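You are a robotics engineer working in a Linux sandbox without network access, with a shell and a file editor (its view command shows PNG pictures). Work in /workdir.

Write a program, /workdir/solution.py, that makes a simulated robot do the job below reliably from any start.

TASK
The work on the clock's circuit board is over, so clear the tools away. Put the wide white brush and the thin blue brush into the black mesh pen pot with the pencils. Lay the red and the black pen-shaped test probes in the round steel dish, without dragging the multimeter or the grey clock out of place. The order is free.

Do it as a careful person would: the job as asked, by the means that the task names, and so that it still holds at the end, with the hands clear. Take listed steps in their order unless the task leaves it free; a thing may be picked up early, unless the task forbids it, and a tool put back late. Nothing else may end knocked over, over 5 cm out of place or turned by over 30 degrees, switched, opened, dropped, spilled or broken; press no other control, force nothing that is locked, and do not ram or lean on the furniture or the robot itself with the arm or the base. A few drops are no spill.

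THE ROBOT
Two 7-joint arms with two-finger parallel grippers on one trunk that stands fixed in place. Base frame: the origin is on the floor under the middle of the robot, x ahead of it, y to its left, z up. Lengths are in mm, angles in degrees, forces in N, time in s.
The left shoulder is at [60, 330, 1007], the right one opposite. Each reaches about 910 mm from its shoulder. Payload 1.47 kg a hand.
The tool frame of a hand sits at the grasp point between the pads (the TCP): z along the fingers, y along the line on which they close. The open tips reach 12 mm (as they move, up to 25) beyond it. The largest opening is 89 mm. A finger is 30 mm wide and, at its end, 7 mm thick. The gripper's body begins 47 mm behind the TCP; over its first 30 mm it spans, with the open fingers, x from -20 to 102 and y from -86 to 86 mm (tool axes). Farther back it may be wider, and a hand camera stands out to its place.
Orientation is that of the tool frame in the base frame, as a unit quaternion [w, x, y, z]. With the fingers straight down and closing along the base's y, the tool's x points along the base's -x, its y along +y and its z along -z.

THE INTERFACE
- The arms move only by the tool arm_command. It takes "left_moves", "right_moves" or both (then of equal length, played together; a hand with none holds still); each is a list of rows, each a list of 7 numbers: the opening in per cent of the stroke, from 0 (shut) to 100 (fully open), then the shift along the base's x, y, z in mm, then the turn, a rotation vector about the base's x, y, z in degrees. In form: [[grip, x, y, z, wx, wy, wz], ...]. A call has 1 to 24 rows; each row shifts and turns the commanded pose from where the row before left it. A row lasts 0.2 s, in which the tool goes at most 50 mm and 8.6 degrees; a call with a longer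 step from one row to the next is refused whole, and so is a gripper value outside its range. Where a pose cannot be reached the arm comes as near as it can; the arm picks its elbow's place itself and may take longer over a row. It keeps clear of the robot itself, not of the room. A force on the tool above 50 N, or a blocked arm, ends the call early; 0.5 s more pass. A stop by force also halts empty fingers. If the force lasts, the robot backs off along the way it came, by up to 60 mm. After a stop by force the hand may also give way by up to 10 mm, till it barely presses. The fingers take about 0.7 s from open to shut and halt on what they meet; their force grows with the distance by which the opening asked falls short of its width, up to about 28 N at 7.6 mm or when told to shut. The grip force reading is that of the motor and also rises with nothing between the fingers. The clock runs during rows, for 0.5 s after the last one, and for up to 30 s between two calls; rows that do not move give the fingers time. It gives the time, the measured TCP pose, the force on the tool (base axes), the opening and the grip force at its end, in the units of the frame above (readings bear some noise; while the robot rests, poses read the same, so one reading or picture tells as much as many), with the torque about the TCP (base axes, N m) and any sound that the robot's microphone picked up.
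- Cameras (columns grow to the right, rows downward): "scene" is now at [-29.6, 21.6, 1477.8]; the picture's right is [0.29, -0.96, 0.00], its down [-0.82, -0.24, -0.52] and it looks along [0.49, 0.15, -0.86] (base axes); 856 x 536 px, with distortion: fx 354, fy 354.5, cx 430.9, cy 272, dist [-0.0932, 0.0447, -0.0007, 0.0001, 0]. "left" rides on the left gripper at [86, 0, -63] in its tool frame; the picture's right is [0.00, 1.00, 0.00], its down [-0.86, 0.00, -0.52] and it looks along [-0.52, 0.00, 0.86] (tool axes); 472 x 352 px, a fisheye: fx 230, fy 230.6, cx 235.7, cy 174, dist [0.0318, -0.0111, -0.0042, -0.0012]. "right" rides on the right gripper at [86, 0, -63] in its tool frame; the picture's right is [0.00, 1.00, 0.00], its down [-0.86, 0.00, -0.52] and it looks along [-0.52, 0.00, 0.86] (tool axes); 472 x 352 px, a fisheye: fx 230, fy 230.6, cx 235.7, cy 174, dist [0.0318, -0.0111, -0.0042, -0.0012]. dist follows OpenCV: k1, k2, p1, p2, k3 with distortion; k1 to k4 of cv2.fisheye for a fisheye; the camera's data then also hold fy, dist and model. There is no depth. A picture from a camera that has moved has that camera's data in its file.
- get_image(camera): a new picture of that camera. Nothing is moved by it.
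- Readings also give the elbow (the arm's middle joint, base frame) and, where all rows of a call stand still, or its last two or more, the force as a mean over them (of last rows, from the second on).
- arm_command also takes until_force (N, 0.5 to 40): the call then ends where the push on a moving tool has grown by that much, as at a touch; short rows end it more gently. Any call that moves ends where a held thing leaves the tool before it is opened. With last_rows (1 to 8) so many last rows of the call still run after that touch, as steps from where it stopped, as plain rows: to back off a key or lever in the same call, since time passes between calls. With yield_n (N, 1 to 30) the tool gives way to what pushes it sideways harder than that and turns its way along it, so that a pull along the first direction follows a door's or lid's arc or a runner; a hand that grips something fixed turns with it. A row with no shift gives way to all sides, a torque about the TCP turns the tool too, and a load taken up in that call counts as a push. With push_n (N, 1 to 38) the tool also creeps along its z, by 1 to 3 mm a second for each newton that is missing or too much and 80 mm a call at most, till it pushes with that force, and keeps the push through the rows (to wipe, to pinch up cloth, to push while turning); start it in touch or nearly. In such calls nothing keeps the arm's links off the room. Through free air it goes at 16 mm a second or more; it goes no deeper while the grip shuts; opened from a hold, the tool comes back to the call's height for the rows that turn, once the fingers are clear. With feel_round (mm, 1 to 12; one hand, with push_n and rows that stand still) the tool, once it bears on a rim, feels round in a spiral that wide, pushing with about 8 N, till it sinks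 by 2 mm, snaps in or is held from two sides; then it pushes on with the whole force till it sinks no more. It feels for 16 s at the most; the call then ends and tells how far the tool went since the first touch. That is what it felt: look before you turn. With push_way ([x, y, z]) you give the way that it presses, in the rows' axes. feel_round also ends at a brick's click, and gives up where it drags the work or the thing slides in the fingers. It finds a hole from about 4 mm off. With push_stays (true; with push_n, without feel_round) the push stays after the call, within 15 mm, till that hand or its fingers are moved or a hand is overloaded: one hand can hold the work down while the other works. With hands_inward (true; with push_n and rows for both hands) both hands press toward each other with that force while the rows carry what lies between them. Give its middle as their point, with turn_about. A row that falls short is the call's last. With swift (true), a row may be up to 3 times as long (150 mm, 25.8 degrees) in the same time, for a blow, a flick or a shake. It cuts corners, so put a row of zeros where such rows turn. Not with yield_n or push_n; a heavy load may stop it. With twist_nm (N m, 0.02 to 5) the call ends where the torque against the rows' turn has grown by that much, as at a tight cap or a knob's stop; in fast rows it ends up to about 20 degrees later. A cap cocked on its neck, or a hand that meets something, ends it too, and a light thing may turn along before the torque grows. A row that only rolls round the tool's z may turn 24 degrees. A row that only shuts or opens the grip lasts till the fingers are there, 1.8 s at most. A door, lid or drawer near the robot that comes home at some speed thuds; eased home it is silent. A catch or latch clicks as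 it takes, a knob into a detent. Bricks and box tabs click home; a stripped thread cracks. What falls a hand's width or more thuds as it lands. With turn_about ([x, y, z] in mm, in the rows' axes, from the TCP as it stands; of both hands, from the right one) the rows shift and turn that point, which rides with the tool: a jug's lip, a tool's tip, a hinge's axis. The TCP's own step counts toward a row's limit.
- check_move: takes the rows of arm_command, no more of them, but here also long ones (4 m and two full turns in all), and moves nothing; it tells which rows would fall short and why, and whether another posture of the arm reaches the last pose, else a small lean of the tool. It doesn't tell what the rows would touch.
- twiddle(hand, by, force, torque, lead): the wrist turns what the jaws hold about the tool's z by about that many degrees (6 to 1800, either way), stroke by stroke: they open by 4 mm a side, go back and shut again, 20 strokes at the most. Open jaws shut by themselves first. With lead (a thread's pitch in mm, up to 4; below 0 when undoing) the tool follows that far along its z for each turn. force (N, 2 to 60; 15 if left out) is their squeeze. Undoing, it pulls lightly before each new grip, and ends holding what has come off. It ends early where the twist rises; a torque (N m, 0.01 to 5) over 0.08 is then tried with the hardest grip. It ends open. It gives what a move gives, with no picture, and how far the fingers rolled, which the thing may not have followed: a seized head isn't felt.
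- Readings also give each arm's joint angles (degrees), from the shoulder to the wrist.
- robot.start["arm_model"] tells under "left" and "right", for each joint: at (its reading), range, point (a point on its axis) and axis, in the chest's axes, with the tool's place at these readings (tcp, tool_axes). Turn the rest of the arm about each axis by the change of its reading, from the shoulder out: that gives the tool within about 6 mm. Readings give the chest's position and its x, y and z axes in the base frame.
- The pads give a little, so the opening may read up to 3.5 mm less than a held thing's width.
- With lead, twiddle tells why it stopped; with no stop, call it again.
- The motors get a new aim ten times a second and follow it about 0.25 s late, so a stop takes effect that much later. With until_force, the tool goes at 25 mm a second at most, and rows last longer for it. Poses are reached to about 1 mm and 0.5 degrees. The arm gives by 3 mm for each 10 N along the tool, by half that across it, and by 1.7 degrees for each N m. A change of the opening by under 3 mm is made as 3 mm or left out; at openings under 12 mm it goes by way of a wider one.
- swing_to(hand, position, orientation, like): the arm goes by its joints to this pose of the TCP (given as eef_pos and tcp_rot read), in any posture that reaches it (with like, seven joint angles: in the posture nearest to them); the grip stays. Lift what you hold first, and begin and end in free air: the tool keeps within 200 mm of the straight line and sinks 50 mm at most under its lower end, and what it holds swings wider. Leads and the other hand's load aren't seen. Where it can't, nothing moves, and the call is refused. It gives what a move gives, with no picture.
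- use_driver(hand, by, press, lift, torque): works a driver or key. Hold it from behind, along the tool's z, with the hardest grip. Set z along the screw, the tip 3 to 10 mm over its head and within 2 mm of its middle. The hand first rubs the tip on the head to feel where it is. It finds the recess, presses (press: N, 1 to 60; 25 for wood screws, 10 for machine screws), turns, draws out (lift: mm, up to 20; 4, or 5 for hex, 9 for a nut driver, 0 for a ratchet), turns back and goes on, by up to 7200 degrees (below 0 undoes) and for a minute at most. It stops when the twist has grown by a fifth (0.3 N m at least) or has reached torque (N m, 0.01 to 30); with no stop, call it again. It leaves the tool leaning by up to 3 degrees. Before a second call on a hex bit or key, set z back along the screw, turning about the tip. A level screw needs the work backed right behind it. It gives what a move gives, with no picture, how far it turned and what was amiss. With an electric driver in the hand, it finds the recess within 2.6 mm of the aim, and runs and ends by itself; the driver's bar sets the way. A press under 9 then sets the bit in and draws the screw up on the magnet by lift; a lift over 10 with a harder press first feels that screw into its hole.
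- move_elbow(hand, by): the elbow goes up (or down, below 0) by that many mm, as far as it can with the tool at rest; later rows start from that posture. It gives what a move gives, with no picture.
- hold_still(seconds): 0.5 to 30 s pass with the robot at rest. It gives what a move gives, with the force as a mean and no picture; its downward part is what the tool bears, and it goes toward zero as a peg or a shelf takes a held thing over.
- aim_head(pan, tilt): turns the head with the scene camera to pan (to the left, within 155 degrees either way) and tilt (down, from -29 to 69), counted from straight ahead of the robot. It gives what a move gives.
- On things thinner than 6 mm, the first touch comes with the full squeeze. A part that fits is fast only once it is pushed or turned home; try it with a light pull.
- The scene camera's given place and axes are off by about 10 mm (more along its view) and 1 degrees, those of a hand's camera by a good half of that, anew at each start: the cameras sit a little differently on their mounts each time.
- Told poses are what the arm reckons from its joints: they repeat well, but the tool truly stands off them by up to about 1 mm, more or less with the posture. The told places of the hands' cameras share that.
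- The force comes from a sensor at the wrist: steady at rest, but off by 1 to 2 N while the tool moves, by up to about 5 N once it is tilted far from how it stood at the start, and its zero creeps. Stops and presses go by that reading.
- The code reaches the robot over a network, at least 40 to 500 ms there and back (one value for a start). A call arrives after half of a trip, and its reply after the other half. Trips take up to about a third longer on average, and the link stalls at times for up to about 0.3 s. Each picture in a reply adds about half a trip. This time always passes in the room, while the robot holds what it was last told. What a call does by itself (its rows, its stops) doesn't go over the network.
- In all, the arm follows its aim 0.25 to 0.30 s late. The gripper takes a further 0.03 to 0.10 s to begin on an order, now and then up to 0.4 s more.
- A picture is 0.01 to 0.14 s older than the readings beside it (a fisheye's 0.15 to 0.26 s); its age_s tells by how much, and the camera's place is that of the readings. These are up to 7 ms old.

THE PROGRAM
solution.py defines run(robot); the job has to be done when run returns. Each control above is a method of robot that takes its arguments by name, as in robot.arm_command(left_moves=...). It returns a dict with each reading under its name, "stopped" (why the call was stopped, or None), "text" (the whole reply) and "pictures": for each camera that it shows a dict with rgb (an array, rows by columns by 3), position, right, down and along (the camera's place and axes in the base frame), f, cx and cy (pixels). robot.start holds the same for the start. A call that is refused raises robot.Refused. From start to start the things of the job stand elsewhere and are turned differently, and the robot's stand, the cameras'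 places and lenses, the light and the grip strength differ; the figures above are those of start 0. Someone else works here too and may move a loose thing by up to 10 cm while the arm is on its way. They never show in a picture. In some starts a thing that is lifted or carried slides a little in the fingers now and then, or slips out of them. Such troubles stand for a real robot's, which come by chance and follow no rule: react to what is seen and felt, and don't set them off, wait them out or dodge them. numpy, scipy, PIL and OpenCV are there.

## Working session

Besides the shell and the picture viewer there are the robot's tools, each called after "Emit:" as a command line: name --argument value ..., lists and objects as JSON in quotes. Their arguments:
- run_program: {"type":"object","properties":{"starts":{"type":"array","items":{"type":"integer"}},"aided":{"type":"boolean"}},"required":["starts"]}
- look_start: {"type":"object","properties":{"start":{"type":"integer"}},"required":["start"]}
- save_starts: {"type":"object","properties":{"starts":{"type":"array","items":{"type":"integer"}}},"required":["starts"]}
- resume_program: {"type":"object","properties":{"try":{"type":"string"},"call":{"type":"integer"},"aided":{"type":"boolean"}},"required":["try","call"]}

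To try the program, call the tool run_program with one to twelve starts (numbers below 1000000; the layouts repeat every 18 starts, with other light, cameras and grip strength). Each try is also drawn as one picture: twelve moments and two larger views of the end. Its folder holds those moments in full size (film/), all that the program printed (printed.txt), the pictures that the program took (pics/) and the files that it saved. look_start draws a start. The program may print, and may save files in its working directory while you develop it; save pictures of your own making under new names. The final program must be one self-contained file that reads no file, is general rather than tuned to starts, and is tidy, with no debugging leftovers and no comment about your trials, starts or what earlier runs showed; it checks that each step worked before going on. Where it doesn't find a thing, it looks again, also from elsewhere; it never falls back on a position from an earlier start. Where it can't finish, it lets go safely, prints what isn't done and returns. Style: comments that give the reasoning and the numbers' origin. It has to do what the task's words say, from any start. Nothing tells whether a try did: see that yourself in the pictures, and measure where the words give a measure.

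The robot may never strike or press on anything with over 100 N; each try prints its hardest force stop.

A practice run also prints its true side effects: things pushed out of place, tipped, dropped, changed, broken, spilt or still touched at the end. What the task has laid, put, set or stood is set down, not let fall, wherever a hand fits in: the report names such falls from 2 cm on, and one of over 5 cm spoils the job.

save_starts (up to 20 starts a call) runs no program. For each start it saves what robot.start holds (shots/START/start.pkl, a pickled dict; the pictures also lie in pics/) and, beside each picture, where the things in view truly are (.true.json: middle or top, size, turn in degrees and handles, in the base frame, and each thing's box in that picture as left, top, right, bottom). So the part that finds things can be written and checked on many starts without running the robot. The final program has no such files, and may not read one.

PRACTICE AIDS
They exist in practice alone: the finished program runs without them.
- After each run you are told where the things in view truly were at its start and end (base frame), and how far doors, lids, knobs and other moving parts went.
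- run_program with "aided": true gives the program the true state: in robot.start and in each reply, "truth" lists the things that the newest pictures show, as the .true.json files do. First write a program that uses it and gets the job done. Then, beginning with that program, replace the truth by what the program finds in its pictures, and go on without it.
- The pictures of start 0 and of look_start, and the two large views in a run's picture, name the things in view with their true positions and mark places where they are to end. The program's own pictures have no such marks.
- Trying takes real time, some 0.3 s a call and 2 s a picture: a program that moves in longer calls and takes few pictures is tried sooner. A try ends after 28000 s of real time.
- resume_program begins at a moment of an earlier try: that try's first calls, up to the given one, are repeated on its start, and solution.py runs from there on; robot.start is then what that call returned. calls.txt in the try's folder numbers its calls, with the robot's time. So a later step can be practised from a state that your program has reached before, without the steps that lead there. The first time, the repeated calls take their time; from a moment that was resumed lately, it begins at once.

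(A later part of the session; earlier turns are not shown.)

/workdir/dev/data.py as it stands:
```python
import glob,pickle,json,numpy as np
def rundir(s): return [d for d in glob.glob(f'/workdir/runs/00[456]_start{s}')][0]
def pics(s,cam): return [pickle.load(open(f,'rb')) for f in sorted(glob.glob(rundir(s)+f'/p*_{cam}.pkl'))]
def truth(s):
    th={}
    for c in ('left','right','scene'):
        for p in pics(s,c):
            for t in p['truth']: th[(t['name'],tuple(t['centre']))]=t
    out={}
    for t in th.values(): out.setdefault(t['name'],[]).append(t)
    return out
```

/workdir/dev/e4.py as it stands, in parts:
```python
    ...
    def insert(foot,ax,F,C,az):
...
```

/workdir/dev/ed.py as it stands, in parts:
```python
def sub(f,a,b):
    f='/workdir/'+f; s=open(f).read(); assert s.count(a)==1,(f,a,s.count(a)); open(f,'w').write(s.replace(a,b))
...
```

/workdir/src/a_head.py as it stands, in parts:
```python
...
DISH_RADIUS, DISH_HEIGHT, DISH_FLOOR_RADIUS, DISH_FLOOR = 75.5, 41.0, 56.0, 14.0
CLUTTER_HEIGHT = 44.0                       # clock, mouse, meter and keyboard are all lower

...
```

```bash
cd /workdir && cat src/e_desk.py src/f_plan.py
```

```text
# ---------------------------------------------------------------------------------- the desk

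def outline_distance(points, centre, outline):
    """The distance from a body of revolution whose wall runs through these (radius, height) pairs."""
    flat = np.stack([norm(points[..., :2] - centre[:2]), points[..., 2] - centre[2]], -1)
    distance = np.inf
    for a, b in zip(np.array(outline[:-1]), np.array(outline[1:])):
        along = np.clip((flat - a) @ (b - a) / ((b - a) @ (b - a)), 0, 1)
        distance = np.minimum(distance, norm(flat - a - along[..., None] * (b - a)))
    return distance


class Desk:
    """What is known of the desk: the mat, the clutter on it, the two containers and the sticks."""

    xs, ys = np.arange(360.0, 940, 2), np.arange(-380.0, 700, 2)    # all that the arms reach of it

    def __init__(self, floor):
        self.floor = floor
        self.heights = np.full((len(self.xs), len(self.ys)), CLUTTER_HEIGHT)
        self.front, self.right, self.left = self.xs[0], self.ys[0], self.ys[-1]
        self.pot = self.dish = self.field = None
        self.sticks = {}

    def window(self, spot, reach, step=2):
        """The grid's coordinates within reach of a spot."""
        return [values[np.abs(values - middle) <= reach][::step // 2] for values, middle in zip((self.xs, self.ys), spot)]

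    def map_clutter(self, views, xs, ys, without=None):
        heights = clutter_heights(views, self.floor, xs, ys, without)
        cells = np.ix_(np.isin(self.xs, xs), np.isin(self.ys, ys))
        self.heights[cells] = np.where(np.isnan(heights), self.heights[cells], heights)
        self.field = None

    def find_edges(self):
        bare = cv2.morphologyEx(np.uint8(self.heights == 0), cv2.MORPH_OPEN, np.ones((15, 15)))
        i, j = np.nonzero(bare)
        if len(i) < 10000:
            raise Setback("the mat was not found")
        self.front, self.right, self.left = self.xs[i.min()], self.ys[j.min()], self.ys[j.max()]

    def clutter_distance(self, points):
        """The distance from the mapped clutter, negative inside it. Leads are too low to count."""
        if self.field is None:
            heights, cells = self.heights * (self.heights > 12), grid(self.xs, self.ys, 0)
            heights[self.xs < self.front] = 0
            for centre, radius in ((self.pot, POT_RADIUS), (self.dish, DISH_RADIUS)):
                if centre is not None:
                    heights[norm(cells[..., :2] - centre[:2]) < radius + 4] = 0
            solid = heights[..., None] > np.arange(0, CLUTTER_HEIGHT + 40, 4)
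            self.field = (distance_transform_edt(~solid, (2, 2, 4)) - distance_transform_edt(solid, (2, 2, 4))).astype("f4")
        index = (points - [self.xs[0], self.ys[0], self.floor + 2]) / [2, 2, 4]
        return map_coordinates(self.field, np.moveaxis(index, -1, 0), order=1, mode="nearest") - 1

    def things_distance(self, points, ignore=None):
        """The distance from the containers' walls and from all sticks but the one being handled."""
        distance = np.full(points.shape[:-1], 99.0)
        if self.pot is not None:
            wall = outline_distance(points, self.pot, [(POT_RADIUS - 1, 0), (POT_RADIUS - 1, POT_HEIGHT)])
            distance = np.minimum(distance, wall - 2)
        if self.dish is not None:
            wall = outline_distance(points, self.dish, [(DISH_FLOOR_RADIUS, DISH_FLOOR), (DISH_RADIUS - 1, DISH_HEIGHT)])
            distance = np.minimum(distance, wall - 1)
        for shape, stick in self.sticks.items():
            if shape is not ignore:
                distance = np.minimum(distance, stick.distance(points) - shape.half_width)
        return distance

    def room_distance(self, points):
        """Only the mat is mapped; what stands round it is kept clear of as blocks along its edges."""
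        far = 1e4
        blocks = [((self.front + 110, -far, -far), (far, self.right - 35, self.floor + 150)),     # jug
                  ((self.front + 230, -far, -far), (far, self.right - 170, far)),                 # computer
                  ((self.front + 460, -far, -far), (far, far, far)),                              # screen, lamp
                  ((-far, self.left + 85, -far), (far, far, far)),                                # wall
                  ((-far, self.left - 110, -far), (self.front - 20, far, self.floor + 160))]      # bed
        return np.min([norm(points - np.clip(points, low, high)) for low, high in blocks], 0)

    def ground(self, points):
        """The height of the mat, or of the dish's floor, under the points."""
        if self.dish is None:
            return np.full(points.shape[:-1], self.floor)
        return self.floor + DISH_FLOOR * (norm(points[..., :2] - self.dish[:2]) < DISH_RADIUS)

    def cell(self, points):
        """The clutter's height at the points."""
        index = (points[..., :2] - [self.xs[0], self.ys[0]]) / 2
        return map_coordinates(self.heights, np.moveaxis(index, -1, 0), order=0, mode="nearest")


# ---------------------------------------------------------------------------------- planning

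@dataclass(frozen=True)
class Handling:
    """How a tool is gripped and where it belongs."""
    side: str           # the arm on its container's side
    home: str
    span: tuple         # where along it the fingers may go for putting it away: from, best, to
    width: float        # what the fingers then read


# A brush is held by its ferrule, so that the fingers end above the pot's rim when its handle
# stands on the floor. A probe is held on the even part of its body, behind the collar.
HANDLING = {BLACK_PROBE: Handling("left", "dish", (-38, -8, 6), 8.5),
            RED_PROBE: Handling("left", "dish", (-38, -8, 6), 8.5),
            BLUE_BRUSH: Handling("right", "pot", (38, 54, 62), 6.0),
            WHITE_BRUSH: Handling("right", "pot", (40, 45, 50), 26.0)}
HOVER = 85.0            # the height above a grip from which the hand looks and to which it lifts
SPARE = 13.0            # how much wider than a thing the fingers open round it


@dataclass
class Pose:
    """A planned pose of the tool, reached in a straight line from the posture that lies above it."""
    position: np.ndarray
    tool: np.ndarray
    above: np.ndarray
    approach: np.ndarray        # from the pose to that posture
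    cost: float


def shortfall(clearance, wanted):
    return np.maximum(wanted - clearance, 0) ** 2


class Planner:
    """Chooses postures and ways for one arm."""

    def __init__(self, arm, other, desk):
        self.arm, self.other, self.desk, self.chain = arm, other, desk, arm.chain

    def hand(self, positions, tools, gap):
        return positions[..., None, :] + hand_points(round(gap)) @ tools.swapaxes(-1, -2)

    def body_clearance(self, joints):
        """Of the arm's links from the desk, the room and the other arm, per posture."""
        links = self.chain.links(joints)
        camera = self.other.position + self.other.tool @ CAMERA_AT
        others = np.vstack([self.chain_of_other(), self.other.position, camera])
        position, tool = self.chain.forward(joints)[:2]
        mine = np.concatenate([links, position[:, None], (position + tool @ CAMERA_AT)[:, None]], 1)
        return np.min([(self.desk.room_distance(links) - 55).min(1),
                       (links[..., 2] - 55 - self.desk.floor - CLUTTER_HEIGHT).min(1) + 10,
                       (self.desk.things_distance(links[:, :-7]) - 55).min(1),
                       norm(mine[:, :, None] - others).min((1, 2)) - 130], 0)

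    def chain_of_other(self):
        return self.other.chain.links(self.other.joints[None])[0]

    def free_clearance(self, joints, gap, held=None):
        """Of the arm, the hand and what it holds from everything, per posture."""
        positions, tools = self.chain.forward(joints)[:2]
        points = self.hand(positions, tools, gap)[:, ::3]
        if held:
            points = np.concatenate([points, positions[:, None] + held.line(8) @ tools.swapaxes(1, 2)], 1)
        distance = np.min([self.desk.things_distance(points, held and held.shape), self.desk.room_distance(points),
                           points[..., 2] - self.desk.floor - CLUTTER_HEIGHT], 0)
        return np.minimum(distance.min(1), self.body_clearance(joints))

    def route(self, start, goal, gap, held=None):
        """The lowest way by the joints that is clear, as postures, or None.

        A straight line between the postures is arched by raising the shoulder. Near its ends the
        way need only be as clear as the ends are.
        """
        t = np.linspace(0, 1, max(4, int(np.abs(goal - start).max() / 4) + 2))
        for arch in (0, 4, 9, 16, 25):
            way = start + t[:, None] * (goal - start)
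            way[:, 1] -= arch * np.sin(np.pi * t) ** 0.6
            check = np.unique(np.linspace(0, len(t) - 1, 17).astype(int))
            clearance = self.free_clearance(way[check], gap, held)
            wanted = np.minimum(22, np.minimum(clearance[0] - 3 + 70 * t, clearance[-1] - 3 + 70 * (1 - t)))
            if (clearance >= wanted[check]).all():
                return way
        return None

    def travel(self, joints, start=None):
        start = self.arm.joints if start is None else start
        return np.abs(joints - start) @ [1, 1, 0.5, 0.5, 0.6, 0.6, 0.5]

    def viewpoint(self, target, places):
        """A posture whose camera looks at the target from one of the places, the earlier the better."""
        cases = list(product(range(len(places)), np.arange(0, 360, 20.0)))
        index, bearing = np.array([c[0] for c in cases]), np.array([c[1] for c in cases])
        cameras = np.array(places)[index]
        # The camera looks 31 degrees off the fingers; the target goes 9 degrees nearer to the
        # picture's upper edge, since the fingers fill its lower part.
        sight = unit(target - cameras)
        level = frame(sight, heading(10.0) + 0.3 * UP)
        tools = level @ turn(UP, bearing) @ turn(np.array([0, 1.0, 0]), 22.0)
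        joints, sound = self.chain.inverse(cameras - tools @ CAMERA_AT, tools)
        cost = 60 * index + self.travel(joints) * 0.5 + 250 * (1 + tools[:, 2, 2]) + shortfall(self.chain.margin(joints), 15)
        for i in np.argsort(cost):
            if sound[i] and self.free_clearance(joints[i][None], 89)[0] > 25:
                return joints[i]
        return None

    def reachable(self, positions, tools, approaches, rolls=(0,)):
        """(index, posture above, cost) of the poses for which the whole approach is within reach."""
        found = []
        for roll in rolls:
            low, low_sound = self.chain.inverse(positions, tools, roll=roll)
            high, high_sound = self.chain.inverse(positions + approaches, tools, low)
            cost = 0.1 * (shortfall(np.minimum(self.chain.margin(low), self.chain.margin(high)), 18)
                          + shortfall(np.minimum(low[:, 3], high[:, 3]), 48) + shortfall(high[:, 5], 35))
            sound = low_sound & high_sound & (np.abs(high - low).max(1) < 60) & (low[:, 4] * roll >= 0)
            sound[sound] = np.minimum(self.body_clearance(low[sound]), self.body_clearance(high[sound])) > 0 if sound.any() else []
            found += [(i, high[i], cost[i]) for i in np.flatnonzero(sound)]
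        return found

    def grips(self, stick, span, gap):
        """Ways to take the stick from above, best first."""
        shape, desk = stick.shape, self.desk
        cases = np.array(list(product(np.arange(span[0], span[2] + 1, 4.0 if span[2] - span[0] < 60 else 10.0),
                                      (1, -1), (0, 4, -4, 8, -8, 14, -14, 22, -22), (0, 4, -4, 8, -8, 14, -14))))
        along, side, pitch, roll = cases.T
        across = unit(np.cross(UP, stick.axis))
        downward = turn(stick.axis, roll) @ turn(across, pitch) @ np.cross(across, stick.axis)
        tools = frame(downward, side[:, None] * stick.axis)
        # The stick goes 9 mm deep between the pads, or as deep as the ground lets the tips go.
        positions = stick.at(along) - downward * (tip_reach(gap) - 9)
        tips = positions[:, None] + np.array(list(product((-15, 15), (-gap / 2 - 7, gap / 2 + 7), [25]))) @ tools.swapaxes(1, 2)
        positions[:, 2] += np.maximum(0, desk.ground(stick.at(along)) - tips[..., 2].min(1))
        # The length of stick that lies well within the pads decides how firmly it is held.
        inside = (stick.at(along[:, None] + np.arange(-20, 21)) - positions[:, None]) @ tools
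        bite = ((np.abs(inside[..., 0]) < 15) & (inside[..., 2] < 23.7)).sum(1)
        cost = 0.02 * (along - span[1]) ** 2 + 0.04 * pitch ** 2 + 0.15 * roll ** 2 + 0.15 * shortfall(bite, 24)
        grips, keep = [], np.flatnonzero(bite >= 9)
        for i, above, strain in self.reachable(positions[keep], tools[keep], np.tile(UP * HOVER, (len(keep), 1))):
            grips.append(Pose(positions[keep[i]], tools[keep[i]], above, UP * HOVER, cost[keep[i]] + strain))
        for grip in grips:
            hand = self.hand(grip.position, grip.tool, gap)
            swept = hand + np.arange(0, 4)[:, None, None] * grip.approach / 3
            things = min(desk.things_distance(swept[:, ::2], shape).min(), desk.room_distance(hand[::4]).min())
            tips = hand[hand_points(round(gap))[:, 2] > 20]
            body = hand[hand_points(round(gap))[:, 2] < -40]
            clutter = min(desk.clutter_distance(hand).min(), (body[:, 2] - desk.floor).min() - 8)
            grip.cost += (4 * shortfall(things, 7) + 1000 * (things < 1) + shortfall(max(clutter, -6), 6)
                          + 40 * np.mean(desk.cell(tips) > 0))
        return sorted((grip for grip in grips if grip.cost < 1000), key=lambda grip: grip.cost)

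    def placing(self, held, goals, start, gap, shunned=()):
        """The best pose that brings the held stick to one of the goals, and the way there.

        A goal is (middle, axis, the way the fingers should point, approach, cost).
        """
        desk = self.desk
        centres, axes, pointing, approaches, costs = [np.array(column) for column in zip(*goals)]
        tools = frame(axes, pointing) @ frame(held.axis, UP).T
        positions = centres - tools @ held.centre
        upright = abs(axes[0, 2]) > 0.7
        poses = [Pose(positions[i], tools[i], above, approaches[i], costs[i] + strain + 0.1 * self.travel(above, start))
                 for i, above, strain in self.reachable(positions, tools, approaches, (90, -90) if upright else (0,))]
        best, routes = None, 0
        for pose in sorted(poses, key=lambda pose: pose.cost):
            if (best and pose.cost >= best[0].cost) or routes > 12:
                break
            if any(norm(pose.position - place) < 8 for place in shunned):
                continue
            moves = [0 * UP, pose.approach / 6, pose.approach / 3]
            if upright:     # the open hand leaves a standing brush backward
                moves += [-25 * pose.tool[:, 2], -50 * pose.tool[:, 2]]
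            hand = self.hand(pose.position + np.array(moves), pose.tool, gap)[:, ::2]
            clearance = min(desk.things_distance(hand, held.shape).min(), desk.room_distance(hand[:, ::2]).min(),
                            desk.clutter_distance(hand[0]).min() + 8)
            pose.cost += 0.6 * shortfall(clearance, 16 if upright else 6)
            if (clearance < 2 and upright) or (best and pose.cost >= best[0].cost):
                continue
            routes += 1
            way = self.route(start, pose.above, 25, held)
            if way is not None:
                best = pose, way
        return best

    def in_dish(self, shape):
        """Goals on the dish's floor, side by side, with the lead leaving toward the meter's side."""
        goals, desk = [], self.desk
        for bearing, offset in product(np.arange(0, 360, 10.0), (-24, -14, 0, 14, 24)):
            axis = heading(bearing)
            centre = desk.dish + offset * np.cross(UP, axis) + UP * (DISH_FLOOR + shape.half_height)
            others = [stick.distance(Stick(shape, centre, axis).line()).min() for other, stick in desk.sticks.items()
                      if other is not shape]
            cost = 40 * (1 - axis @ heading(30.0)) + 0.1 * (abs(offset) - 14) ** 2 + 0.5 * shortfall(min(others + [99]), 22)
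            goals.append((centre, axis, -UP, UP * 60, cost))
        return goals

    def in_pot(self, shape):
        """Goals in the pot, handle down, in the room left by what stands there, leaning to the rim."""
        desk, radius = self.desk, shape.parts[0][2]
        stands = []
        for bearing, foot_radius, swing in product(np.arange(0, 360, 15.0), (12, 17, 22), (0, -25, 25)):
            foot = desk.pot + foot_radius * heading(bearing) + UP * POT_FLOOR
            rim = desk.pot + (POT_RADIUS - radius - 8) * heading(bearing + swing) + UP * POT_HEIGHT
            axis = unit(rim - foot)
            line = foot + np.arange(0, 2 * shape.half_length, 4)[:, None] * axis
            others = [stick.distance(line).min() - other.parts[0][2] for other, stick in desk.sticks.items()
                      if other is not shape]
            cost = 0.4 * shortfall(min(others + [99]) - radius, 14) + 0.02 * (foot_radius - 17) ** 2
            stands.append((cost, bearing, foot + shape.half_length * axis, axis))
        chosen = []
        for stand in sorted(stands, key=lambda stand: stand[0]):
            if len(chosen) < 10 and all(norm(stand[2] - other[2]) > 7 for other in chosen):
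                chosen.append(stand)
        # The approach starts with the foot above the pencils, which end 135 mm over the mat.
        return [(centre, axis, heading(bearing), axis * 145 / axis[2], cost)
                for (cost, _, centre, axis), bearing in product(chosen, np.arange(-90, 121, 10.0))]

    def on_mat(self, stick):
        """Goals on bare mat close by, well within reach, where the hand has room all along the stick."""
        desk, shape = self.desk, stick.shape
        spots = grid(*desk.window(stick.centre, 260, 20), desk.floor + shape.half_height).reshape(-1, 3)
        spots = spots[norm(spots[:, :2] - self.chain.points[0, :2]) < 630]
        goals = []
        for bearing in np.arange(0, 360, 30.0):
            axis, across = heading(bearing), heading(bearing + 90)
            outline = (np.linspace(-1, 1, 25)[:, None, None] * (shape.half_length + 8) * axis
                       + np.linspace(-1, 1, 7)[:, None] * (shape.half_width + 20) * across).reshape(-1, 3)
            points = spots[:, None] + outline
            room = desk.things_distance(points, shape).min(1)
            cost = (0.15 * norm(spots - stick.centre) + 15 * (1 - axis @ stick.axis) + 0.05 * shortfall(room, 65)
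                    + 300 * (desk.cell(points) > 0).mean(1))
            bare = (desk.cell(points).max(1) <= 12) & (room > 10) & (points[..., 0].min(1) > desk.front + 10)
            goals += [(spots[i], axis, -UP, UP * 70, cost[i]) for i in np.flatnonzero(bare)]
        return sorted(goals, key=lambda goal: goal[-1])[:150]
```

```bash
cd /workdir && cat src/g_job.py; cat build.py dev/hooks.py
```

```text
# ---------------------------------------------------------------------------------- the job

# The first look over the desk: (camera's place, heading, tilt of the hand). The hand turns a lot
# between the views, which is what lets the camera's mount be told from the mat's height.
SURVEY = {"right": [((500, -60, 1090), -40, 10), ((600, -110, 1070), -100, 28), ((720, -130, 1070), -170, 31),
                    ((660, 40, 1040), -150, 22), ((540, -70, 1070), -200, 20), ((580, -300, 1060), -270, -4)],
          "left": [((510, 330, 1080), 40, 10), ((620, 460, 1030), 110, 25), ((760, 480, 1020), 190, 31),
                   ((700, 280, 1020), 170, 25), ((560, 260, 1030), 100, 20), ((620, 540, 1040), 265, -4)]}
SURVEYED = {"right": (-350, 250), "left": (50, 680)}
REST = {"right": ((450, -340, 1150), -180, 10), "left": ((450, 400, 1150), 180, 10)}
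ROUGH_FLOOR = 750.0     # a desk's usual height; the calibration starts from it


class Job:
    def __init__(self, robot):
        self.arms = {side: Arm(robot, side) for side in ("right", "left")}
        self.desk = Desk(ROUGH_FLOOR)
        self.planners = {side: Planner(arm, self.other(arm), self.desk) for side, arm in self.arms.items()}
        self.recent = None      # (spot, views) of the last look round, till something is handled

    def other(self, arm):
        return self.arms["left" if arm.side == "right" else "right"]

    # ------------------------------------------------------------------ moving

    def posture(self, arm, camera, bearing, tilt):
        tool = turn(UP, bearing) @ turn(np.array([0, 1.0, 0]), tilt) @ np.diag([-1.0, 1, -1])
        return arm.chain.inverse((camera - tool @ CAMERA_AT)[None], tool[None])[0][0]

    def go(self, arm, joints):
        """Take the empty hand to a posture."""
        if np.abs(joints - arm.joints).max() < 2:
            return
        way = self.planners[arm.side].route(arm.joints, joints, arm.gap)
        if way is None:
            raise Setback(f"no clear way for the {arm.side} arm")
        arched = np.abs(way - np.linspace(way[0], way[-1], len(way))).max() > 1
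        stops = sorted({len(way) // 5, len(way) * 4 // 5, len(way) - 1}) if arched else [len(way) - 1]
        for last, stop in zip([0] + stops, stops):
            if stop > last and not arm.swing(way[stop]):
                arm.follow(list(zip(*arm.chain.forward(way[last + 1:stop + 1])[:2])), 40, 8)

    def carry(self, arm, way):
        """Take the hand with its load gently along a way."""
        poses = list(zip(*arm.chain.forward(way[1:])[:2]))
        if arm.can_follow(poses):
            arm.follow(poses, 30, 6)
        elif not all(arm.swing(joints) for joints in way[::-5][::-1]):
            raise Setback("the robot refused the way")

    def rest(self, arm):
        self.go(arm, self.posture(arm, *REST[arm.side]))

    def take_turn(self, arm):
        """Only one arm works at a time."""
        self.rest(self.other(arm))
        return self.planners[arm.side]

    # ------------------------------------------------------------------ looking

    def survey(self):
        """Calibrate both cameras, map the desk and note where everything is."""
        desk, views, floors = self.desk, {}, []
        for side, arm in self.arms.items():
            views[side] = []
            arm.jaws(89)
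            for offset in ((0, 0, 0), (-35, 20, 15)):
                for camera, bearing, tilt in SURVEY[side]:
                    if arm.swing(self.posture(arm, np.add(camera, offset), bearing, tilt)):
                        views[side].append(arm.look())
                arm.mount, floor, error = calibrate(views[side], np.arange(380.0, 920), np.arange(*SURVEYED[side], 1.0), ROUGH_FLOOR)
                if error < 1.2:
                    break
            if error > 3:
                raise Setback(f"the {side} camera's views of the desk do not agree")
            floors.append(floor)
            arm.palette = Palette(views[side], grid(np.arange(490, 800, 3), np.arange(-260, 580, 3), floor).reshape(-1, 3))
            for view in views[side]:
                view.classify(arm.palette)
            arm.swing(self.posture(arm, *REST[side]))
        desk.floor = np.mean(floors)
        for side, ys in (("right", desk.ys[desk.ys < 170]), ("left", desk.ys[desk.ys >= 170])):
            desk.map_clutter(views[side], desk.xs, ys)
        desk.find_edges()
        for shape, handling in HANDLING.items():
            low, high = SURVEYED[handling.side]
            middle = np.array([desk.front + 200, (low + high) / 2])
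            self.find_home(handling.home, views[handling.side], middle, 300)
            self.find_stick(shape, views[handling.side], middle, 300)

    def find_home(self, home, views, spot, reach):
        """Look for the pot or the dish within reach of a spot; tells whether it is there."""
        desk = self.desk
        score, place = (find_pot if home == "pot" else find_dish)(views, desk.floor, *desk.window(spot, reach, 6))
        if score < (0.25 if home == "pot" else 0.35):
            return False
        setattr(desk, home, place)
        desk.field = None
        if home == "dish":
            for view in views:
                view.mark_dish(place)
        elif len(views) > 1:
            for pencil in PENCILS:
                stick = find_standing(pencil, views, place)
                if stick.score > pencil.least:
                    desk.sticks[pencil] = stick
        return True

    def find_stick(self, shape, views, spot, reach):
        """Look for a tool within reach of a spot, lying about or standing in the pot."""
        desk = self.desk
        found = [find_lying(shape, views, desk.floor, *desk.window(spot, reach))]
        if HANDLING[shape].home == "pot" and desk.pot is not None:
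            found.append(find_standing(shape, views, desk.pot))
        stick = max(found, key=lambda stick: stick.score)
        if stick.score < shape.least:
            return None
        desk.sticks[shape] = stick
        return stick

    def look_round(self, spot):
        """Three views of a spot from different sides. The containers near it are found anew."""
        if self.recent and norm(self.recent[0] - spot[:2]) < 60:
            return self.recent[1]
        desk, arm = self.desk, self.arms["left" if spot[1] > self.desk.right + 480 else "right"]
        planner, views = self.take_turn(arm), []
        target = np.r_[spot[:2], desk.floor + 25]
        inward = unit((arm.chain.points[0] - target) * [1, 1, 0])
        for bearing in (105, 0, -105):
            places = [target + turn(UP, bearing) @ inward * radius + inward * pull + UP * height
                      for radius, pull, height in ((110, 0, 250), (120, 0, 300), (110, 60, 270), (120, 40, 350), (70, 120, 320))]
            joints = planner.viewpoint(target, places)
            if joints is not None:
                self.go(arm, joints)
                if arm.gap < 80:
                    arm.jaws(89)
                views.append(arm.look())
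        if len(views) < 2:
            raise Setback("no viewpoint within reach")
        for home in ("pot", "dish"):
            place = getattr(desk, home)
            if place is not None and norm(place[:2] - spot[:2]) < 220:
                self.find_home(home, views, place, 130)
        self.recent = spot[:2], views
        return views

    def search_spots(self, near):
        """The place where a thing was last seen, then all the mat, the nearest parts first."""
        desk = self.desk
        spots = [np.array([desk.front + 190, y]) for y in np.linspace(desk.right + 130, desk.left - 130, 4)]
        return spots if near is None else [near[:2]] + sorted(spots, key=lambda spot: norm(spot - near[:2]))

    def locate(self, shape):
        """A fresh, close view of a tool, and of the clutter round it."""
        last = self.desk.sticks.pop(shape, None)
        for spot in self.search_spots(last and last.centre):
            views = self.look_round(spot)
            stick = self.find_stick(shape, views, spot, 250)
            if stick and norm(stick.centre[:2] - self.recent[0]) > 90:
                views = self.look_round(stick.centre)
                stick = self.find_stick(shape, views, stick.centre, 150)
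            if stick:
                self.desk.map_clutter(views, *self.desk.window(stick.centre, 170), without=stick)
                return stick
        self.desk.sticks.pop(shape, None)
        return None

    def locate_home(self, home):
        for spot in self.search_spots(getattr(self.desk, home)):
            if self.find_home(home, self.look_round(spot), spot, 200):
                return
        raise Setback(f"the {home} was not found")

    def is_home(self, stick):
        desk, (foot, top) = self.desk, sorted(stick.line()[[0, -1]], key=lambda end: end[2])
        if HANDLING[stick.shape].home == "dish":
            return (desk.dish is not None and norm(stick.line()[:, :2] - desk.dish[:2]).max() < DISH_RADIUS
                    and stick.centre[2] < desk.floor + DISH_HEIGHT - 6)
        if desk.pot is None or top[2] < desk.floor + POT_HEIGHT + 15:
            return False
        at_rim = foot + (top - foot) * (desk.floor + POT_HEIGHT - foot[2]) / (top[2] - foot[2])
        return foot[2] < desk.floor + 30 and max(norm(foot[:2] - desk.pot[:2]), norm(at_rim[:2] - desk.pot[:2])) < POT_RADIUS + 2

    def watch(self, arm):
        """Two views by the idle hand of the pot and of the brush that hangs above it."""
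        watcher, pot = self.other(arm), self.desk.pot
        behind = -unit(arm.tool[:, 2] * [1, 1, 0])
        views, taken = [], []
        watcher.jaws(89)
        for bearing in (130, 90, 170, 110, 150, 70, 50):
            if len(views) < 2 and heading(bearing) @ behind < 0.45 and all(abs(bearing - b) > 35 for b in taken):
                places = [pot + heading(bearing) * out + UP * height for out, height in ((240, 350), (280, 390), (210, 450))]
                joints = self.planners[watcher.side].viewpoint(pot + UP * 120, places)
                if joints is not None:
                    self.go(watcher, joints)
                    views.append(watcher.look())
                    taken.append(bearing)
        return views

    def see_in_hand(self, arm, views):
        """Measure how the stick sits between the pads, where it can only have slid and swivelled."""
        stick, pads = arm.held_stick(), arm.position + 18 * arm.tool[:, 2]
        angle, slide = np.array(list(product(np.arange(-45.0, 46, 3), np.arange(-30.0, 31, 6)))).T
        swivel = turn(arm.tool[:, 1], angle)
        axes = swivel @ stick.axis
        guess = best_of(stick.shape, views, pads + swivel @ (stick.centre - pads) + slide[:, None] * axes, axes, 1)[0]
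        seen = refine(guess, views, [np.cross(arm.tool[:, 1], guess.axis), 0.4 * arm.tool[:, 1]], 3)
        if seen.score > 0.6 * stick.shape.least:
            arm.hold(seen)

    # ------------------------------------------------------------------ handling

    def goals(self, planner, stick, home):
        if home == "mat":
            return planner.on_mat(stick)
        return planner.in_pot(stick.shape) if home == "pot" else planner.in_dish(stick.shape)

    def choose_grip(self, planner, stick, home, span, shunned):
        """The grip that is best together with the placing that it allows, and the cost of both."""
        gap = HANDLING[stick.shape].width + SPARE
        goals = self.goals(planner, stick, home)
        grips = [grip for grip in planner.grips(stick, span, gap) if all(norm(grip.position - p) > 7 for p in shunned)]
        best = None, np.inf
        # The hand can face either way along the stick, which leads to quite different placings.
        for facing in (1, -1):
            for grip in [grip for grip in grips if facing * grip.tool[:, 0] @ stick.axis > 0][:2] if goals else []:
                plan = planner.placing(in_tool(stick, grip.position, grip.tool), goals, grip.above, gap)
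                if plan and grip.cost + plan[0].cost < best[1]:
                    best = grip, grip.cost + plan[0].cost
        return best

    def put_away(self, stick, shunned):
        """Take a tool to its container, or first to a better place on the mat if it lies awkwardly."""
        shape, handling = stick.shape, HANDLING[stick.shape]
        if getattr(self.desk, handling.home) is None:
            self.locate_home(handling.home)
            return
        arm, home = self.arms[handling.side], handling.home
        grip, cost = self.choose_grip(self.take_turn(arm), stick, home, handling.span, shunned)
        if cost > 200:
            span = (-0.7 * shape.half_length, 0, handling.span[2])
            for helper in (arm, self.other(arm)):
                aside, effort = self.choose_grip(self.take_turn(helper), stick, "mat", span, shunned)
                if effort + 130 < cost:
                    arm, home, grip, cost = helper, "mat", aside, effort + 130
                    break
        if grip is None:
            shunned.clear()
            raise Setback(f"no way to take the {shape.name}")
        self.take_turn(arm)
        self.recent = None
        self.pick_up(arm, stick, grip, shunned)
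        self.put_down(arm, home)

    def pick_up(self, arm, stick, grip, shunned):
        shape, width = stick.shape, HANDLING[stick.shape].width
        relative = frame(stick.axis, UP).T
        offset, tool = relative @ (grip.position - stick.centre), relative @ grip.tool
        arm.jaws(width + SPARE)
        self.go(arm, grip.above)
        # Look on the way down, twice: the thing may have been moved since it was found.
        for height in (20, 6):
            seen = refine(stick, [arm.look()], [unit(np.cross(UP, stick.axis))], 2.5)
            if seen.score < max(0.45 * stick.score, 0.7 * shape.least) or seen.apart(stick) > 12:
                raise Setback(f"the {shape.name} is not where it was")
            seen.score, stick = stick.score, seen
            position = stick.centre + frame(stick.axis, UP) @ offset
            position[2] = grip.position[2]
            arm.follow([(np.r_[position[:2], arm.position[2]], frame(stick.axis, UP) @ tool)])
            if arm.feel(position + UP * height, 3, 5):
                shunned.append(grip.position)
                raise Setback(f"something is in the way to the {shape.name}")
        # Thin things are only held if the tips reach the ground, so that is felt for.
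        low = stick.at((position - stick.centre) @ stick.axis)[2] - self.desk.ground(position) < 14
        if arm.feel(position - UP * (6 if low else 0), 2, 2):
            if arm.position[2] > position[2] + 6:
                shunned.append(grip.position)
                raise Setback(f"something is in the way to the {shape.name}")
            stick.centre[2] += min(0.0, arm.position[2] - position[2])
            arm.shift(UP * (0.6 if shape.half_height < 4 else 1.5))
        arm.jaws(0)
        if not 3 < arm.gap < width + 6:
            arm.jaws(width + SPARE)
            shunned.append(grip.position)
            raise Setback(f"the fingers missed the {shape.name}")
        arm.hold(stick)
        # The pads centre the stick and line it up.
        arm.held.centre[1] = arm.held.axis[1] = 0
        arm.held.axis = unit(arm.held.axis)
        arm.shift(grip.approach, 15)

    def put_down(self, arm, home):
        """Bring what the hand holds above its place, look, lower it by touch, and let go."""
        desk, planner, shape = self.desk, self.planners[arm.side], arm.held.shape
        gap, shunned, looked = arm.gap + SPARE, [], False
        for _ in range(8):
            goals = self.goals(planner, arm.held_stick(), home)
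            plan = goals and planner.placing(arm.held, goals, arm.joints, gap, shunned)
            if looked and not (plan and planner.travel(plan[0].above) < 50):
                looked = False
                self.rest(self.other(arm))
                continue
            if not plan:
                raise Setback(f"no way to put the {shape.name} in its place")
            pose, way = plan
            try:
                self.carry(arm, way)
                if not looked and home != "mat":
                    looked = self.look_before_placing(arm, home)
                    continue
                if self.lower(arm, pose, home):
                    break
            finally:
                desk.sticks[shape] = arm.held_stick() if arm.held else Stick(shape, arm.position, UP)
            shunned.append(pose.position)
            looked = False
            arm.follow([(pose.position + pose.approach, pose.tool)], 15)
        else:
            raise Setback(f"the {shape.name} did not go into its place")
        self.let_go(arm, gap, home)

    def look_before_placing(self, arm, home):
        """Find the container once more and see how the tool sits; tells whether all is near enough."""
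        desk, before = self.desk, getattr(self.desk, home)
        own = [arm.look()]
        views = self.watch(arm) if home == "pot" else own
        if not (views and self.find_home(home, views, before, 130)):
            raise Setback(f"the {home} is not where it was")
        moved = getattr(desk, home) - before
        for shape, stick in desk.sticks.items():
            if shape in HANDLING and HANDLING[shape].home == home and norm(stick.centre[:2] - before[:2]) < 60:
                stick.centre = stick.centre + moved
        if home == "pot":
            self.see_in_hand(arm, views + own)
        return norm(moved) < 25

    def lower(self, arm, pose, home):
        """Go down till the tool rests; tells whether that happened where it should."""
        way_down = -unit(pose.approach)
        if not arm.feel(pose.position - 12 * way_down, 2.5, 5) and not arm.feel(pose.position + 12 * way_down, 1.5, 2):
            return False
        if (pose.position - arm.position) @ way_down > 14:
            return False
        if home == "pot":
            # The pot's floor feels just like the mat, so only a look tells that the pot is still there.
            before = self.desk.pot
            if not self.find_home("pot", [self.other(arm).look()], before, 130) or norm(self.desk.pot - before) > 15:
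                return False
        return True

    def let_go(self, arm, gap, home):
        arm.jaws(gap)
        if home == "pot":
            arm.shift(-55 * arm.tool[:, 2], 12)
        arm.shift(UP * 75, 20)

    def recover(self):
        """Get both hands empty and clear of the desk."""
        self.recent = None
        for arm in self.arms.values():
            if arm.held:
                try:
                    self.rest(self.other(arm))
                    self.put_down(arm, "mat")
                except Setback as setback:
                    print(setback)
            if arm.held:
                arm.feel(np.r_[arm.position[:2], self.desk.floor], 2, 5)
                arm.jaws(arm.gap + SPARE)
            rise = self.desk.floor + 120 - arm.position[2]
            if rise > 0:
                arm.command(arm.rows([(arm.position + UP * rise, arm.tool)], 15, 5))

    def run(self):
        """Work till one round over all tools finds each in its place; returns those that are not."""
        self.survey()
        shunned, tries = {shape: [] for shape in HANDLING}, dict.fromkeys(HANDLING, 0)
        done = set()
        while True:
            waiting = [shape for shape in HANDLING if shape not in done and tries[shape] < 7]
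            if not waiting:
                return [shape for shape in HANDLING if shape not in done]
            shape = waiting[0]
            try:
                stick = self.locate(shape)
                if stick is None:
                    tries[shape] += 3
                elif self.is_home(stick):
                    done.add(shape)
                else:
                    # Whatever shares its container may be disturbed, and is looked at again afterwards.
                    done -= {other for other in HANDLING if HANDLING[other].home == HANDLING[shape].home}
                    self.put_away(stick, shunned[shape])
                    tries[shape] += 1
            except Setback as setback:
                print(setback)
                tries[shape] += 1
                self.recover()


def run(robot):
    job = Job(robot)
    left = job.run()
    for arm in job.arms.values():
        job.rest(arm)
    for shape in left:
        print(f"Not done: the {shape.name} is not in the {HANDLING[shape].home}.")
import glob,sys
s=''.join(open(f).read() for f in sorted(glob.glob('/workdir/src/[a-z]_*.py')))
if 'final' not in sys.argv: s+=open('/workdir/dev/hooks.py').read()
for a in sys.argv[1:]:
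    if a.endswith('.py'): s+=open(a).read()
open('/workdir/solution.py','w').write(s); compile(s,'solution.py','exec'); print(len(s.splitlines()),'lines')


# ==== DEV HOOKS
import builtins, pickle, time, traceback
np.set_printoptions(suppress=True, precision=1, linewidth=250)
_S = {'n': 0, 'truth': {}, 't': 0, 'save': True}
def _log(*a):
    with open('log.txt', 'a') as f: builtins.print('%5.0f' % _S['t'], *a, file=f)
def print(*a):
    _log('PRINT', *a); builtins.print('%.0f' % _S['t'], *a)
def _st(s): return 'None' if s is None else f'{s.shape.name} {s.centre} {np.round(s.axis*100).astype(int)} sc {s.score:.2f}'
def _wrap(cls, name, fmt):
    f = getattr(cls, name)
    def g(self, *a, **k):
        t = time.time()
        try: r = f(self, *a, **k)
        except Setback as e:
            _log(name, 'SETBACK', e); raise
        m = fmt(self, r, *a, **k)
        if m is not None: _log(name, m, '(%.0fs)' % (time.time() - t))
        return r
    setattr(cls, name, g)
_note = Arm.note
def _n(self, reply):
    _note(self, reply); _S['t'] = reply.get('t', 0); self.reply = reply
Arm.note = _n
class _R:
    def __init__(s, r): s.r = r
    def __getattr__(s, k): return getattr(s.r, k)
    def get_image(s, camera):
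        r = s.r.get_image(camera=camera); _S['truth'] = r.get('truth') or []; return r
def _look(self, v):
    p = dict(v.picture); p.update(cam=self.side, truth=_S['truth'], mount=self.mount, held=None if not self.held else (self.held.shape.name, self.held.centre, self.held.axis),
                                  state={k: x for k, x in self.reply.items() if k not in ('pictures', 'truth', 'text')})
    pickle.dump(p, open(f"p{_S['n']:03d}_{self.side}.pkl", 'wb')); _S['n'] += 1
    T = [(t['name'][:6], t['centre'], t.get('yaw'), t.get('tilt')) for t in _S['truth'] if any(w in t['name'] for w in ('probe', 'brush', 'pot', 'dish', 'multim', 'pencil'))]
    new = [t for t in T if t not in _S.setdefault('seen', [])]; _S['seen'] += new
    return f"p{_S['n']-1:03d} {self.side} cam {v.position} " + ' '.join(f"{n}{np.int32(c).tolist()}y{y:.0f}t{tl}" for n, c, y, tl in new)
_wrap(Arm, 'look', _look)
_a = lambda s: f"{s.side} {s.position} q {np.int32(s.joints)} gap {s.gap} F {s.reply[s.side+'_contact_force']} {s.stopped or ''} {s.reply.get('sound') or ''}"
_wrap(Arm, 'follow', lambda s, r, *a, **k: _a(s))
_wrap(Arm, 'feel', lambda s, r, p, *a: f"to {p} " + _a(s)[:130])
_wrap(Arm, 'swing', lambda s, r, q: None if r and np.abs(q - s.joints).max() < 12 else f"{r} want {np.int32(q)} " + _a(s))
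_wrap(Arm, 'jaws', lambda s, r, g: _a(s) if g < 80 else None)
_wrap(Arm, 'can_follow', lambda s, r, p: None if r else 'NO')
_wrap(Job, 'find_home', lambda s, r, h, v, *a: f"{h} {r} {getattr(s.desk, h)} sc {_S.get('bp', 0):.2f} n{len(v)} " + (' '.join(_st(s.desk.sticks.get(p)) for p in PENCILS) if h == 'pot' and len(v) > 1 else ''))
_wrap(Job, 'find_stick', lambda s, r, sh, *a: _st(r) + (f' home {s.is_home(r)}' if r else ' ' + sh.name))
_wrap(Job, 'choose_grip', lambda s, r, pl, st, home, *a: f"{pl.arm.side} {home} cost {r[1]:.0f} " + ('' if r[0] is None else f"grip {r[0].cost:.0f} s {(r[0].position-st.centre)@st.axis:.0f} {r[0].position} z {np.round(r[0].tool[:,2]*100)} x {np.round(r[0].tool[:,0]*100)} q {np.int32(r[0].above)}"))
_wrap(Job, 'see_in_hand', lambda s, r, arm, v: f"{arm.held.centre} {np.round(arm.held.axis*100)} world " + _st(arm.held_stick()))
_wrap(Job, 'pick_up', lambda s, r, arm, *a: f"held {arm.held.centre} {np.round(arm.held.axis*100)}")
_wrap(Job, 'lower', lambda s, r, arm, pose, home: f"{r} cost {pose.cost:.0f} z {np.round(pose.tool[:,2]*100)} x {np.round(pose.tool[:,0]*100)} off {arm.position-pose.position} " + _st(arm.held_stick()))
_wrap(Job, 'survey', lambda s, r: f"floor {s.desk.floor:.1f} edges {s.desk.front} {s.desk.right} {s.desk.left}")
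_bp, _cal, _rf = best_place, calibrate, refine
def best_place(*a):
    r = _bp(*a); _S['bp'] = r[0]; return r
def calibrate(*a):
    r = _cal(*a); _log('calib', np.round(r[0], 2).tolist(), '%.1f %.2f' % r[1:]); return r
def refine(g, v, d, spread, *a, **k):
    r = _rf(g, v, d, spread, *a, **k)
    if spread == 2.5 or (len(d) == 2 and abs(norm(d[1]) - .4) < .01): _log('  seen', _st(r), 'apart %.1f' % r.apart(g))
    return r
_run = run
def run(robot):
    t = time.time()
    try: _run(_R(robot))
    except Exception:
        _log(traceback.format_exc()); raise
    _log('END real %.0f' % (time.time() - t))
```

```bash
cd /workdir && cat dev/ed.py && cat dev/t11.py && cat dev/off.py
```

```text
def sub(f,a,b):
    f='/workdir/'+f; s=open(f).read(); assert s.count(a)==1,(f,a,s.count(a)); open(f,'w').write(s.replace(a,b))
def between(f,a,b,new):
    f='/workdir/'+f; s=open(f).read(); assert s.count(a)==1,(f,a,s.count(a)); i=s.index(a); j=s.index(b,i+1) if b else len(s); open(f,'w').write(s[:i]+new+s[j:])
import sys,pickle,time; sys.path.insert(0,'/workdir'); sys.path.insert(0,'/workdir/dev')
import glob,data
for f in sorted(glob.glob('/workdir/src/[a-z]_*.py')): exec(compile(open(f).read(),f,'exec'))
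import off
np.set_printoptions(suppress=True,precision=0,linewidth=220)
class Rb: pass
def setup(s):
    r=Rb(); r.start=pickle.load(open(f'/workdir/shots/{s}/start.pkl','rb')); J=Job(r); d=J.desk
    V={}
    for h in('right','left'):
        v0,z,pal=off.survey(s,h); V[h]=v0; a=J.arms[h]; a.joints=J.posture(a,*REST[h]); p,R=a.chain.forward(a.joints[None])[:2]; a.position,a.tool=p[0],R[0]
    d.floor=753.
    for side, ys in (("right", d.ys[d.ys < 170]), ("left", d.ys[d.ys >= 170])): d.map_clutter(V[side], d.xs, ys)
    d.find_edges(); T=data.truth(s)
    J.find_home('pot',V['right'],T['pen pot'][0]['centre'],20); J.find_home('dish',V['left'],T['steel parts dish'][0]['centre'],20)
    pr=sorted(T['test probe'],key=lambda t:t['centre'][0])
    for sh,t in((RED_PROBE,pr[0]),(BLACK_PROBE,pr[1]),(BLUE_BRUSH,T['fine brush'][0]),(WHITE_BRUSH,T['flat brush'][0])):
        a=heading(t['yaw'])
        if sh is WHITE_BRUSH: a=a*np.cos(.21)-UP*np.sin(.21)
        d.sticks[sh]=Stick(sh,np.array(t['centre']),a)
    return J,V
if __name__=='__main__':
  for s in [int(a) for a in sys.argv[1:]]:
    J,V=setup(s); d=J.desk; print('==',s,d.front,d.right,d.left)
    if s==0:
        for h in SURVEY:
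            for v in SURVEY[h]+[REST[h]]: print(h,J.posture(J.arms[h],*v))
    for sh,H in HANDLING.items():
        t=time.time(); st=d.sticks[sh]; d.map_clutter(V[H.side],*d.window(st.centre,170),without=st); pl=J.planners[H.side]
        g,c=J.choose_grip(pl,st,H.home,H.span,[])
        if g is not None:
            held=in_tool(st,g.position,g.tool); p,way=pl.placing(held,J.goals(pl,st,H.home),g.above,H.width+SPARE)
            print(sh.name,'cost %.0f grip %.0f s %.0f'%(c,g.cost,(g.position-st.centre)@st.axis),'z',g.tool[:,2]*100,'x.a %.0f'%(g.tool[:,0]@st.axis),g.above,'-> z',p.tool[:,2]*100,'axis',p.tool@held.axis*100,p.above,'%.0fs'%(time.time()-t))
        if c>200:
            g2,c2=J.choose_grip(pl,st,'mat',(-0.7*sh.half_length,0,H.span[2]),[]); print(sh.name,'   mat',c2,None if g2 is None else (g2.position-st.centre)@st.axis,'%.0fs'%(time.time()-t))
        if g is not None: d.sticks[sh]=Stick(sh,p.position+p.tool@held.centre,p.tool@held.axis)
import sys,glob,pickle,os,time; sys.path.insert(0,'/workdir/dev')
import data
for f in sorted(glob.glob('/workdir/src/[a-d]_*.py')): exec(compile(open(f).read(),f,'exec'))
np.set_printoptions(suppress=True,precision=2,linewidth=220)
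def save(f,im): cv2.imwrite(f,np.ascontiguousarray(np.clip(np.nan_to_num(im),0,255).astype(np.uint8)[...,::-1]))
def mkview(p):
    st=p['state'];h=p['cam']; q=st[h+'_tcp_rot']
    return View(p,np.array(st[h+'_eef_pos']),Rotation.from_quat([*q[1:],q[0]]).as_matrix(),st[h+'_finger_gap'])
YS={'right':(-350,250),'left':(50,680)}
_c='/workdir/dev/cal2.pkl'; CAL=pickle.load(open(_c,'rb')) if os.path.exists(_c) else {}
def survey(s,h):
    V=[mkview(p) for p in data.pics(s,h)]
    if (s,h) not in CAL:
        CAL[s,h]=calibrate(V,np.arange(380,920.),np.arange(*YS[h],1.),750); pickle.dump(CAL,open(_c,'wb'))
    m,z,e=CAL[s,h]
    for v in V: v.remount(m)
    pal=Palette(V,grid(np.arange(490,800,3.),np.arange(-260,580,3.),z).reshape(-1,3))
    for v in V: v.classify(pal)
    return V,z,pal
def tile(ims,cols):
    ims=list(ims)
    while len(ims)%cols: ims.append(ims[0]*0)
    return np.vstack([np.hstack(ims[i:i+cols]) for i in range(0,len(ims),cols)])
def g3(m,a=255,b=0): return np.dstack([np.nan_to_num(m*a+b,nan=90),np.nan_to_num(m*a+b),np.nan_to_num(m*a+b)])
```

```bash
cd /workdir && python - <<'E'
import sys; sys.path.insert(0,'dev')
from ed import *
sub('src/e_desk.py',"""        self.front, self.right, self.left = self.xs[i.min()], self.ys[j.min()], self.ys[j.max()]""",
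"""        # The mat's printed border, 10 mm wide, does not count as bare.
        self.front, self.right = self.xs[i.min()] - 10, self.ys[j.min()] - 10
        self.left = self.right + MAT_WIDTH""")
sub('src/a_head.py',"CLUTTER_HEIGHT = 44.0 ","MAT_WIDTH = 900.0\nCLUTTER_HEIGHT = 44.0 ")
E
python build.py
```

```text
1488 lines
```

Emit:
run_program --starts '[0]' --aided true

```text
start 0: the program ran to its end; ended at 733 s after 358 calls; force stops 0; side effects: none; picture: runs/008_start0/film.png
truly, at the start (base frame, mm): flat brush middle [629.0, 106.0, 774.0], turned 171.0 degrees; pen pot middle [534.0, -165.0, 802.0], turned -149.0 degrees; fine brush middle [641.0, -207.0, 756.0], turned 88.0 degrees; test probe middle [607.0, 271.0, 759.0], turned -88.0 degrees; steel parts dish middle [572.0, 444.0, 774.0], turned -84.0 degrees; test probe middle [739.0, 515.0, 759.0], turned 97.0 degrees; multimeter middle [490.0, 263.0, 766.0], turned -172.0 degrees; alarm clock middle [655.0, 196.0, 772.0], turned -95.0 degrees; test lead plug middle [477.0, 299.0, 787.0], turned -172.0 degrees; test lead plug middle [475.0, 313.0, 787.0], turned -172.0 degrees; range dial middle [490.0, 267.0, 783.0], turned to 135.0 degrees (shut 0.0, open 270.0); test lead middle [531.0, 313.0, 740.0]; ribbon cable middle [617.0, 196.0, 777.0], its own corners [[614.0, 204.0, 762.0], [614.0, 187.0, 762.0], [627.0, 187.0, 788.0], [628.0, 204.0, 788.0]], 53% lying open; test lead middle [473.0, 361.0, 694.0]; clock circuit board middle [599.0, 189.0, 757.0], turned -90.0 degrees; short pencil middle [542.0, -155.0, 823.0], turned -149.0 degrees
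truly, at the end (base frame, mm): flat brush middle [545.0, -151.0, 836.0], turned 10.0 degrees; pen pot middle [534.0, -165.0, 802.0], turned -149.0 degrees; fine brush middle [550.0, -193.0, 840.0], turned -65.0 degrees; test probe middle [571.0, 458.0, 774.0], turned 21.0 degrees; steel parts dish middle [572.0, 444.0, 774.0], turned -84.0 degrees; test probe middle [583.0, 438.0, 772.0], turned 29.0 degrees; multimeter middle [490.0, 263.0, 766.0], turned -172.0 degrees; alarm clock middle [655.0, 196.0, 772.0], turned -95.0 degrees; test lead plug middle [475.0, 313.0, 787.0], turned -172.0 degrees; test lead plug middle [477.0, 299.0, 787.0], turned -172.0 degrees; range dial middle [489.0, 267.0, 783.0], turned to 135.0 degrees (shut 0.0, open 270.0); short pencil middle [527.0, -176.0, 822.0], turned -159.0 degrees; test lead middle [483.0, 323.0, 749.0]; short pencil middle [545.0, -160.0, 822.0], turned -137.0 degrees; test lead middle [451.0, 363.0, 669.0]; travel adaptor middle [499.0, 686.0, 798.0], turned -90.0 degrees
truly, parts that move: range dial turns from 0 (shut) to 270 (open) degrees: 135 at the start, 135 to 135 on the way, 135 at the end; menu mouse button slides from 0 (shut) to 1 (open) mm: -0 at the start, -0 to -0 on the way, -0 at the end; main mouse button slides from 0 (shut) to 1 (open) mm: -0 at the start, -0 to -0 on the way, -0 at the end; keypad enter key slides from 0 (shut) to 4 (open) mm: -0 at the start, -0 to -0 on the way, -0 at the end; keypad period key slides from 0 (shut) to 4 (open) mm: -0 at the start, -0 to -0 on the way, -0 at the end; keypad three key slides from 0 (shut) to 4 (open) mm: -0 at the start, -0 to -0 on the way, -0 at the end; scroll wheel turns from 0 (shut) to 360 (open) degrees: -0 at the start, -0 to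 -0 on the way, -0 at the end; keypad plus key slides from 0 (shut) to 4 (open) mm: -0 at the start, -0 to -0 on the way, -0 at the end
733 Not done: the white brush is not in the pot.
```

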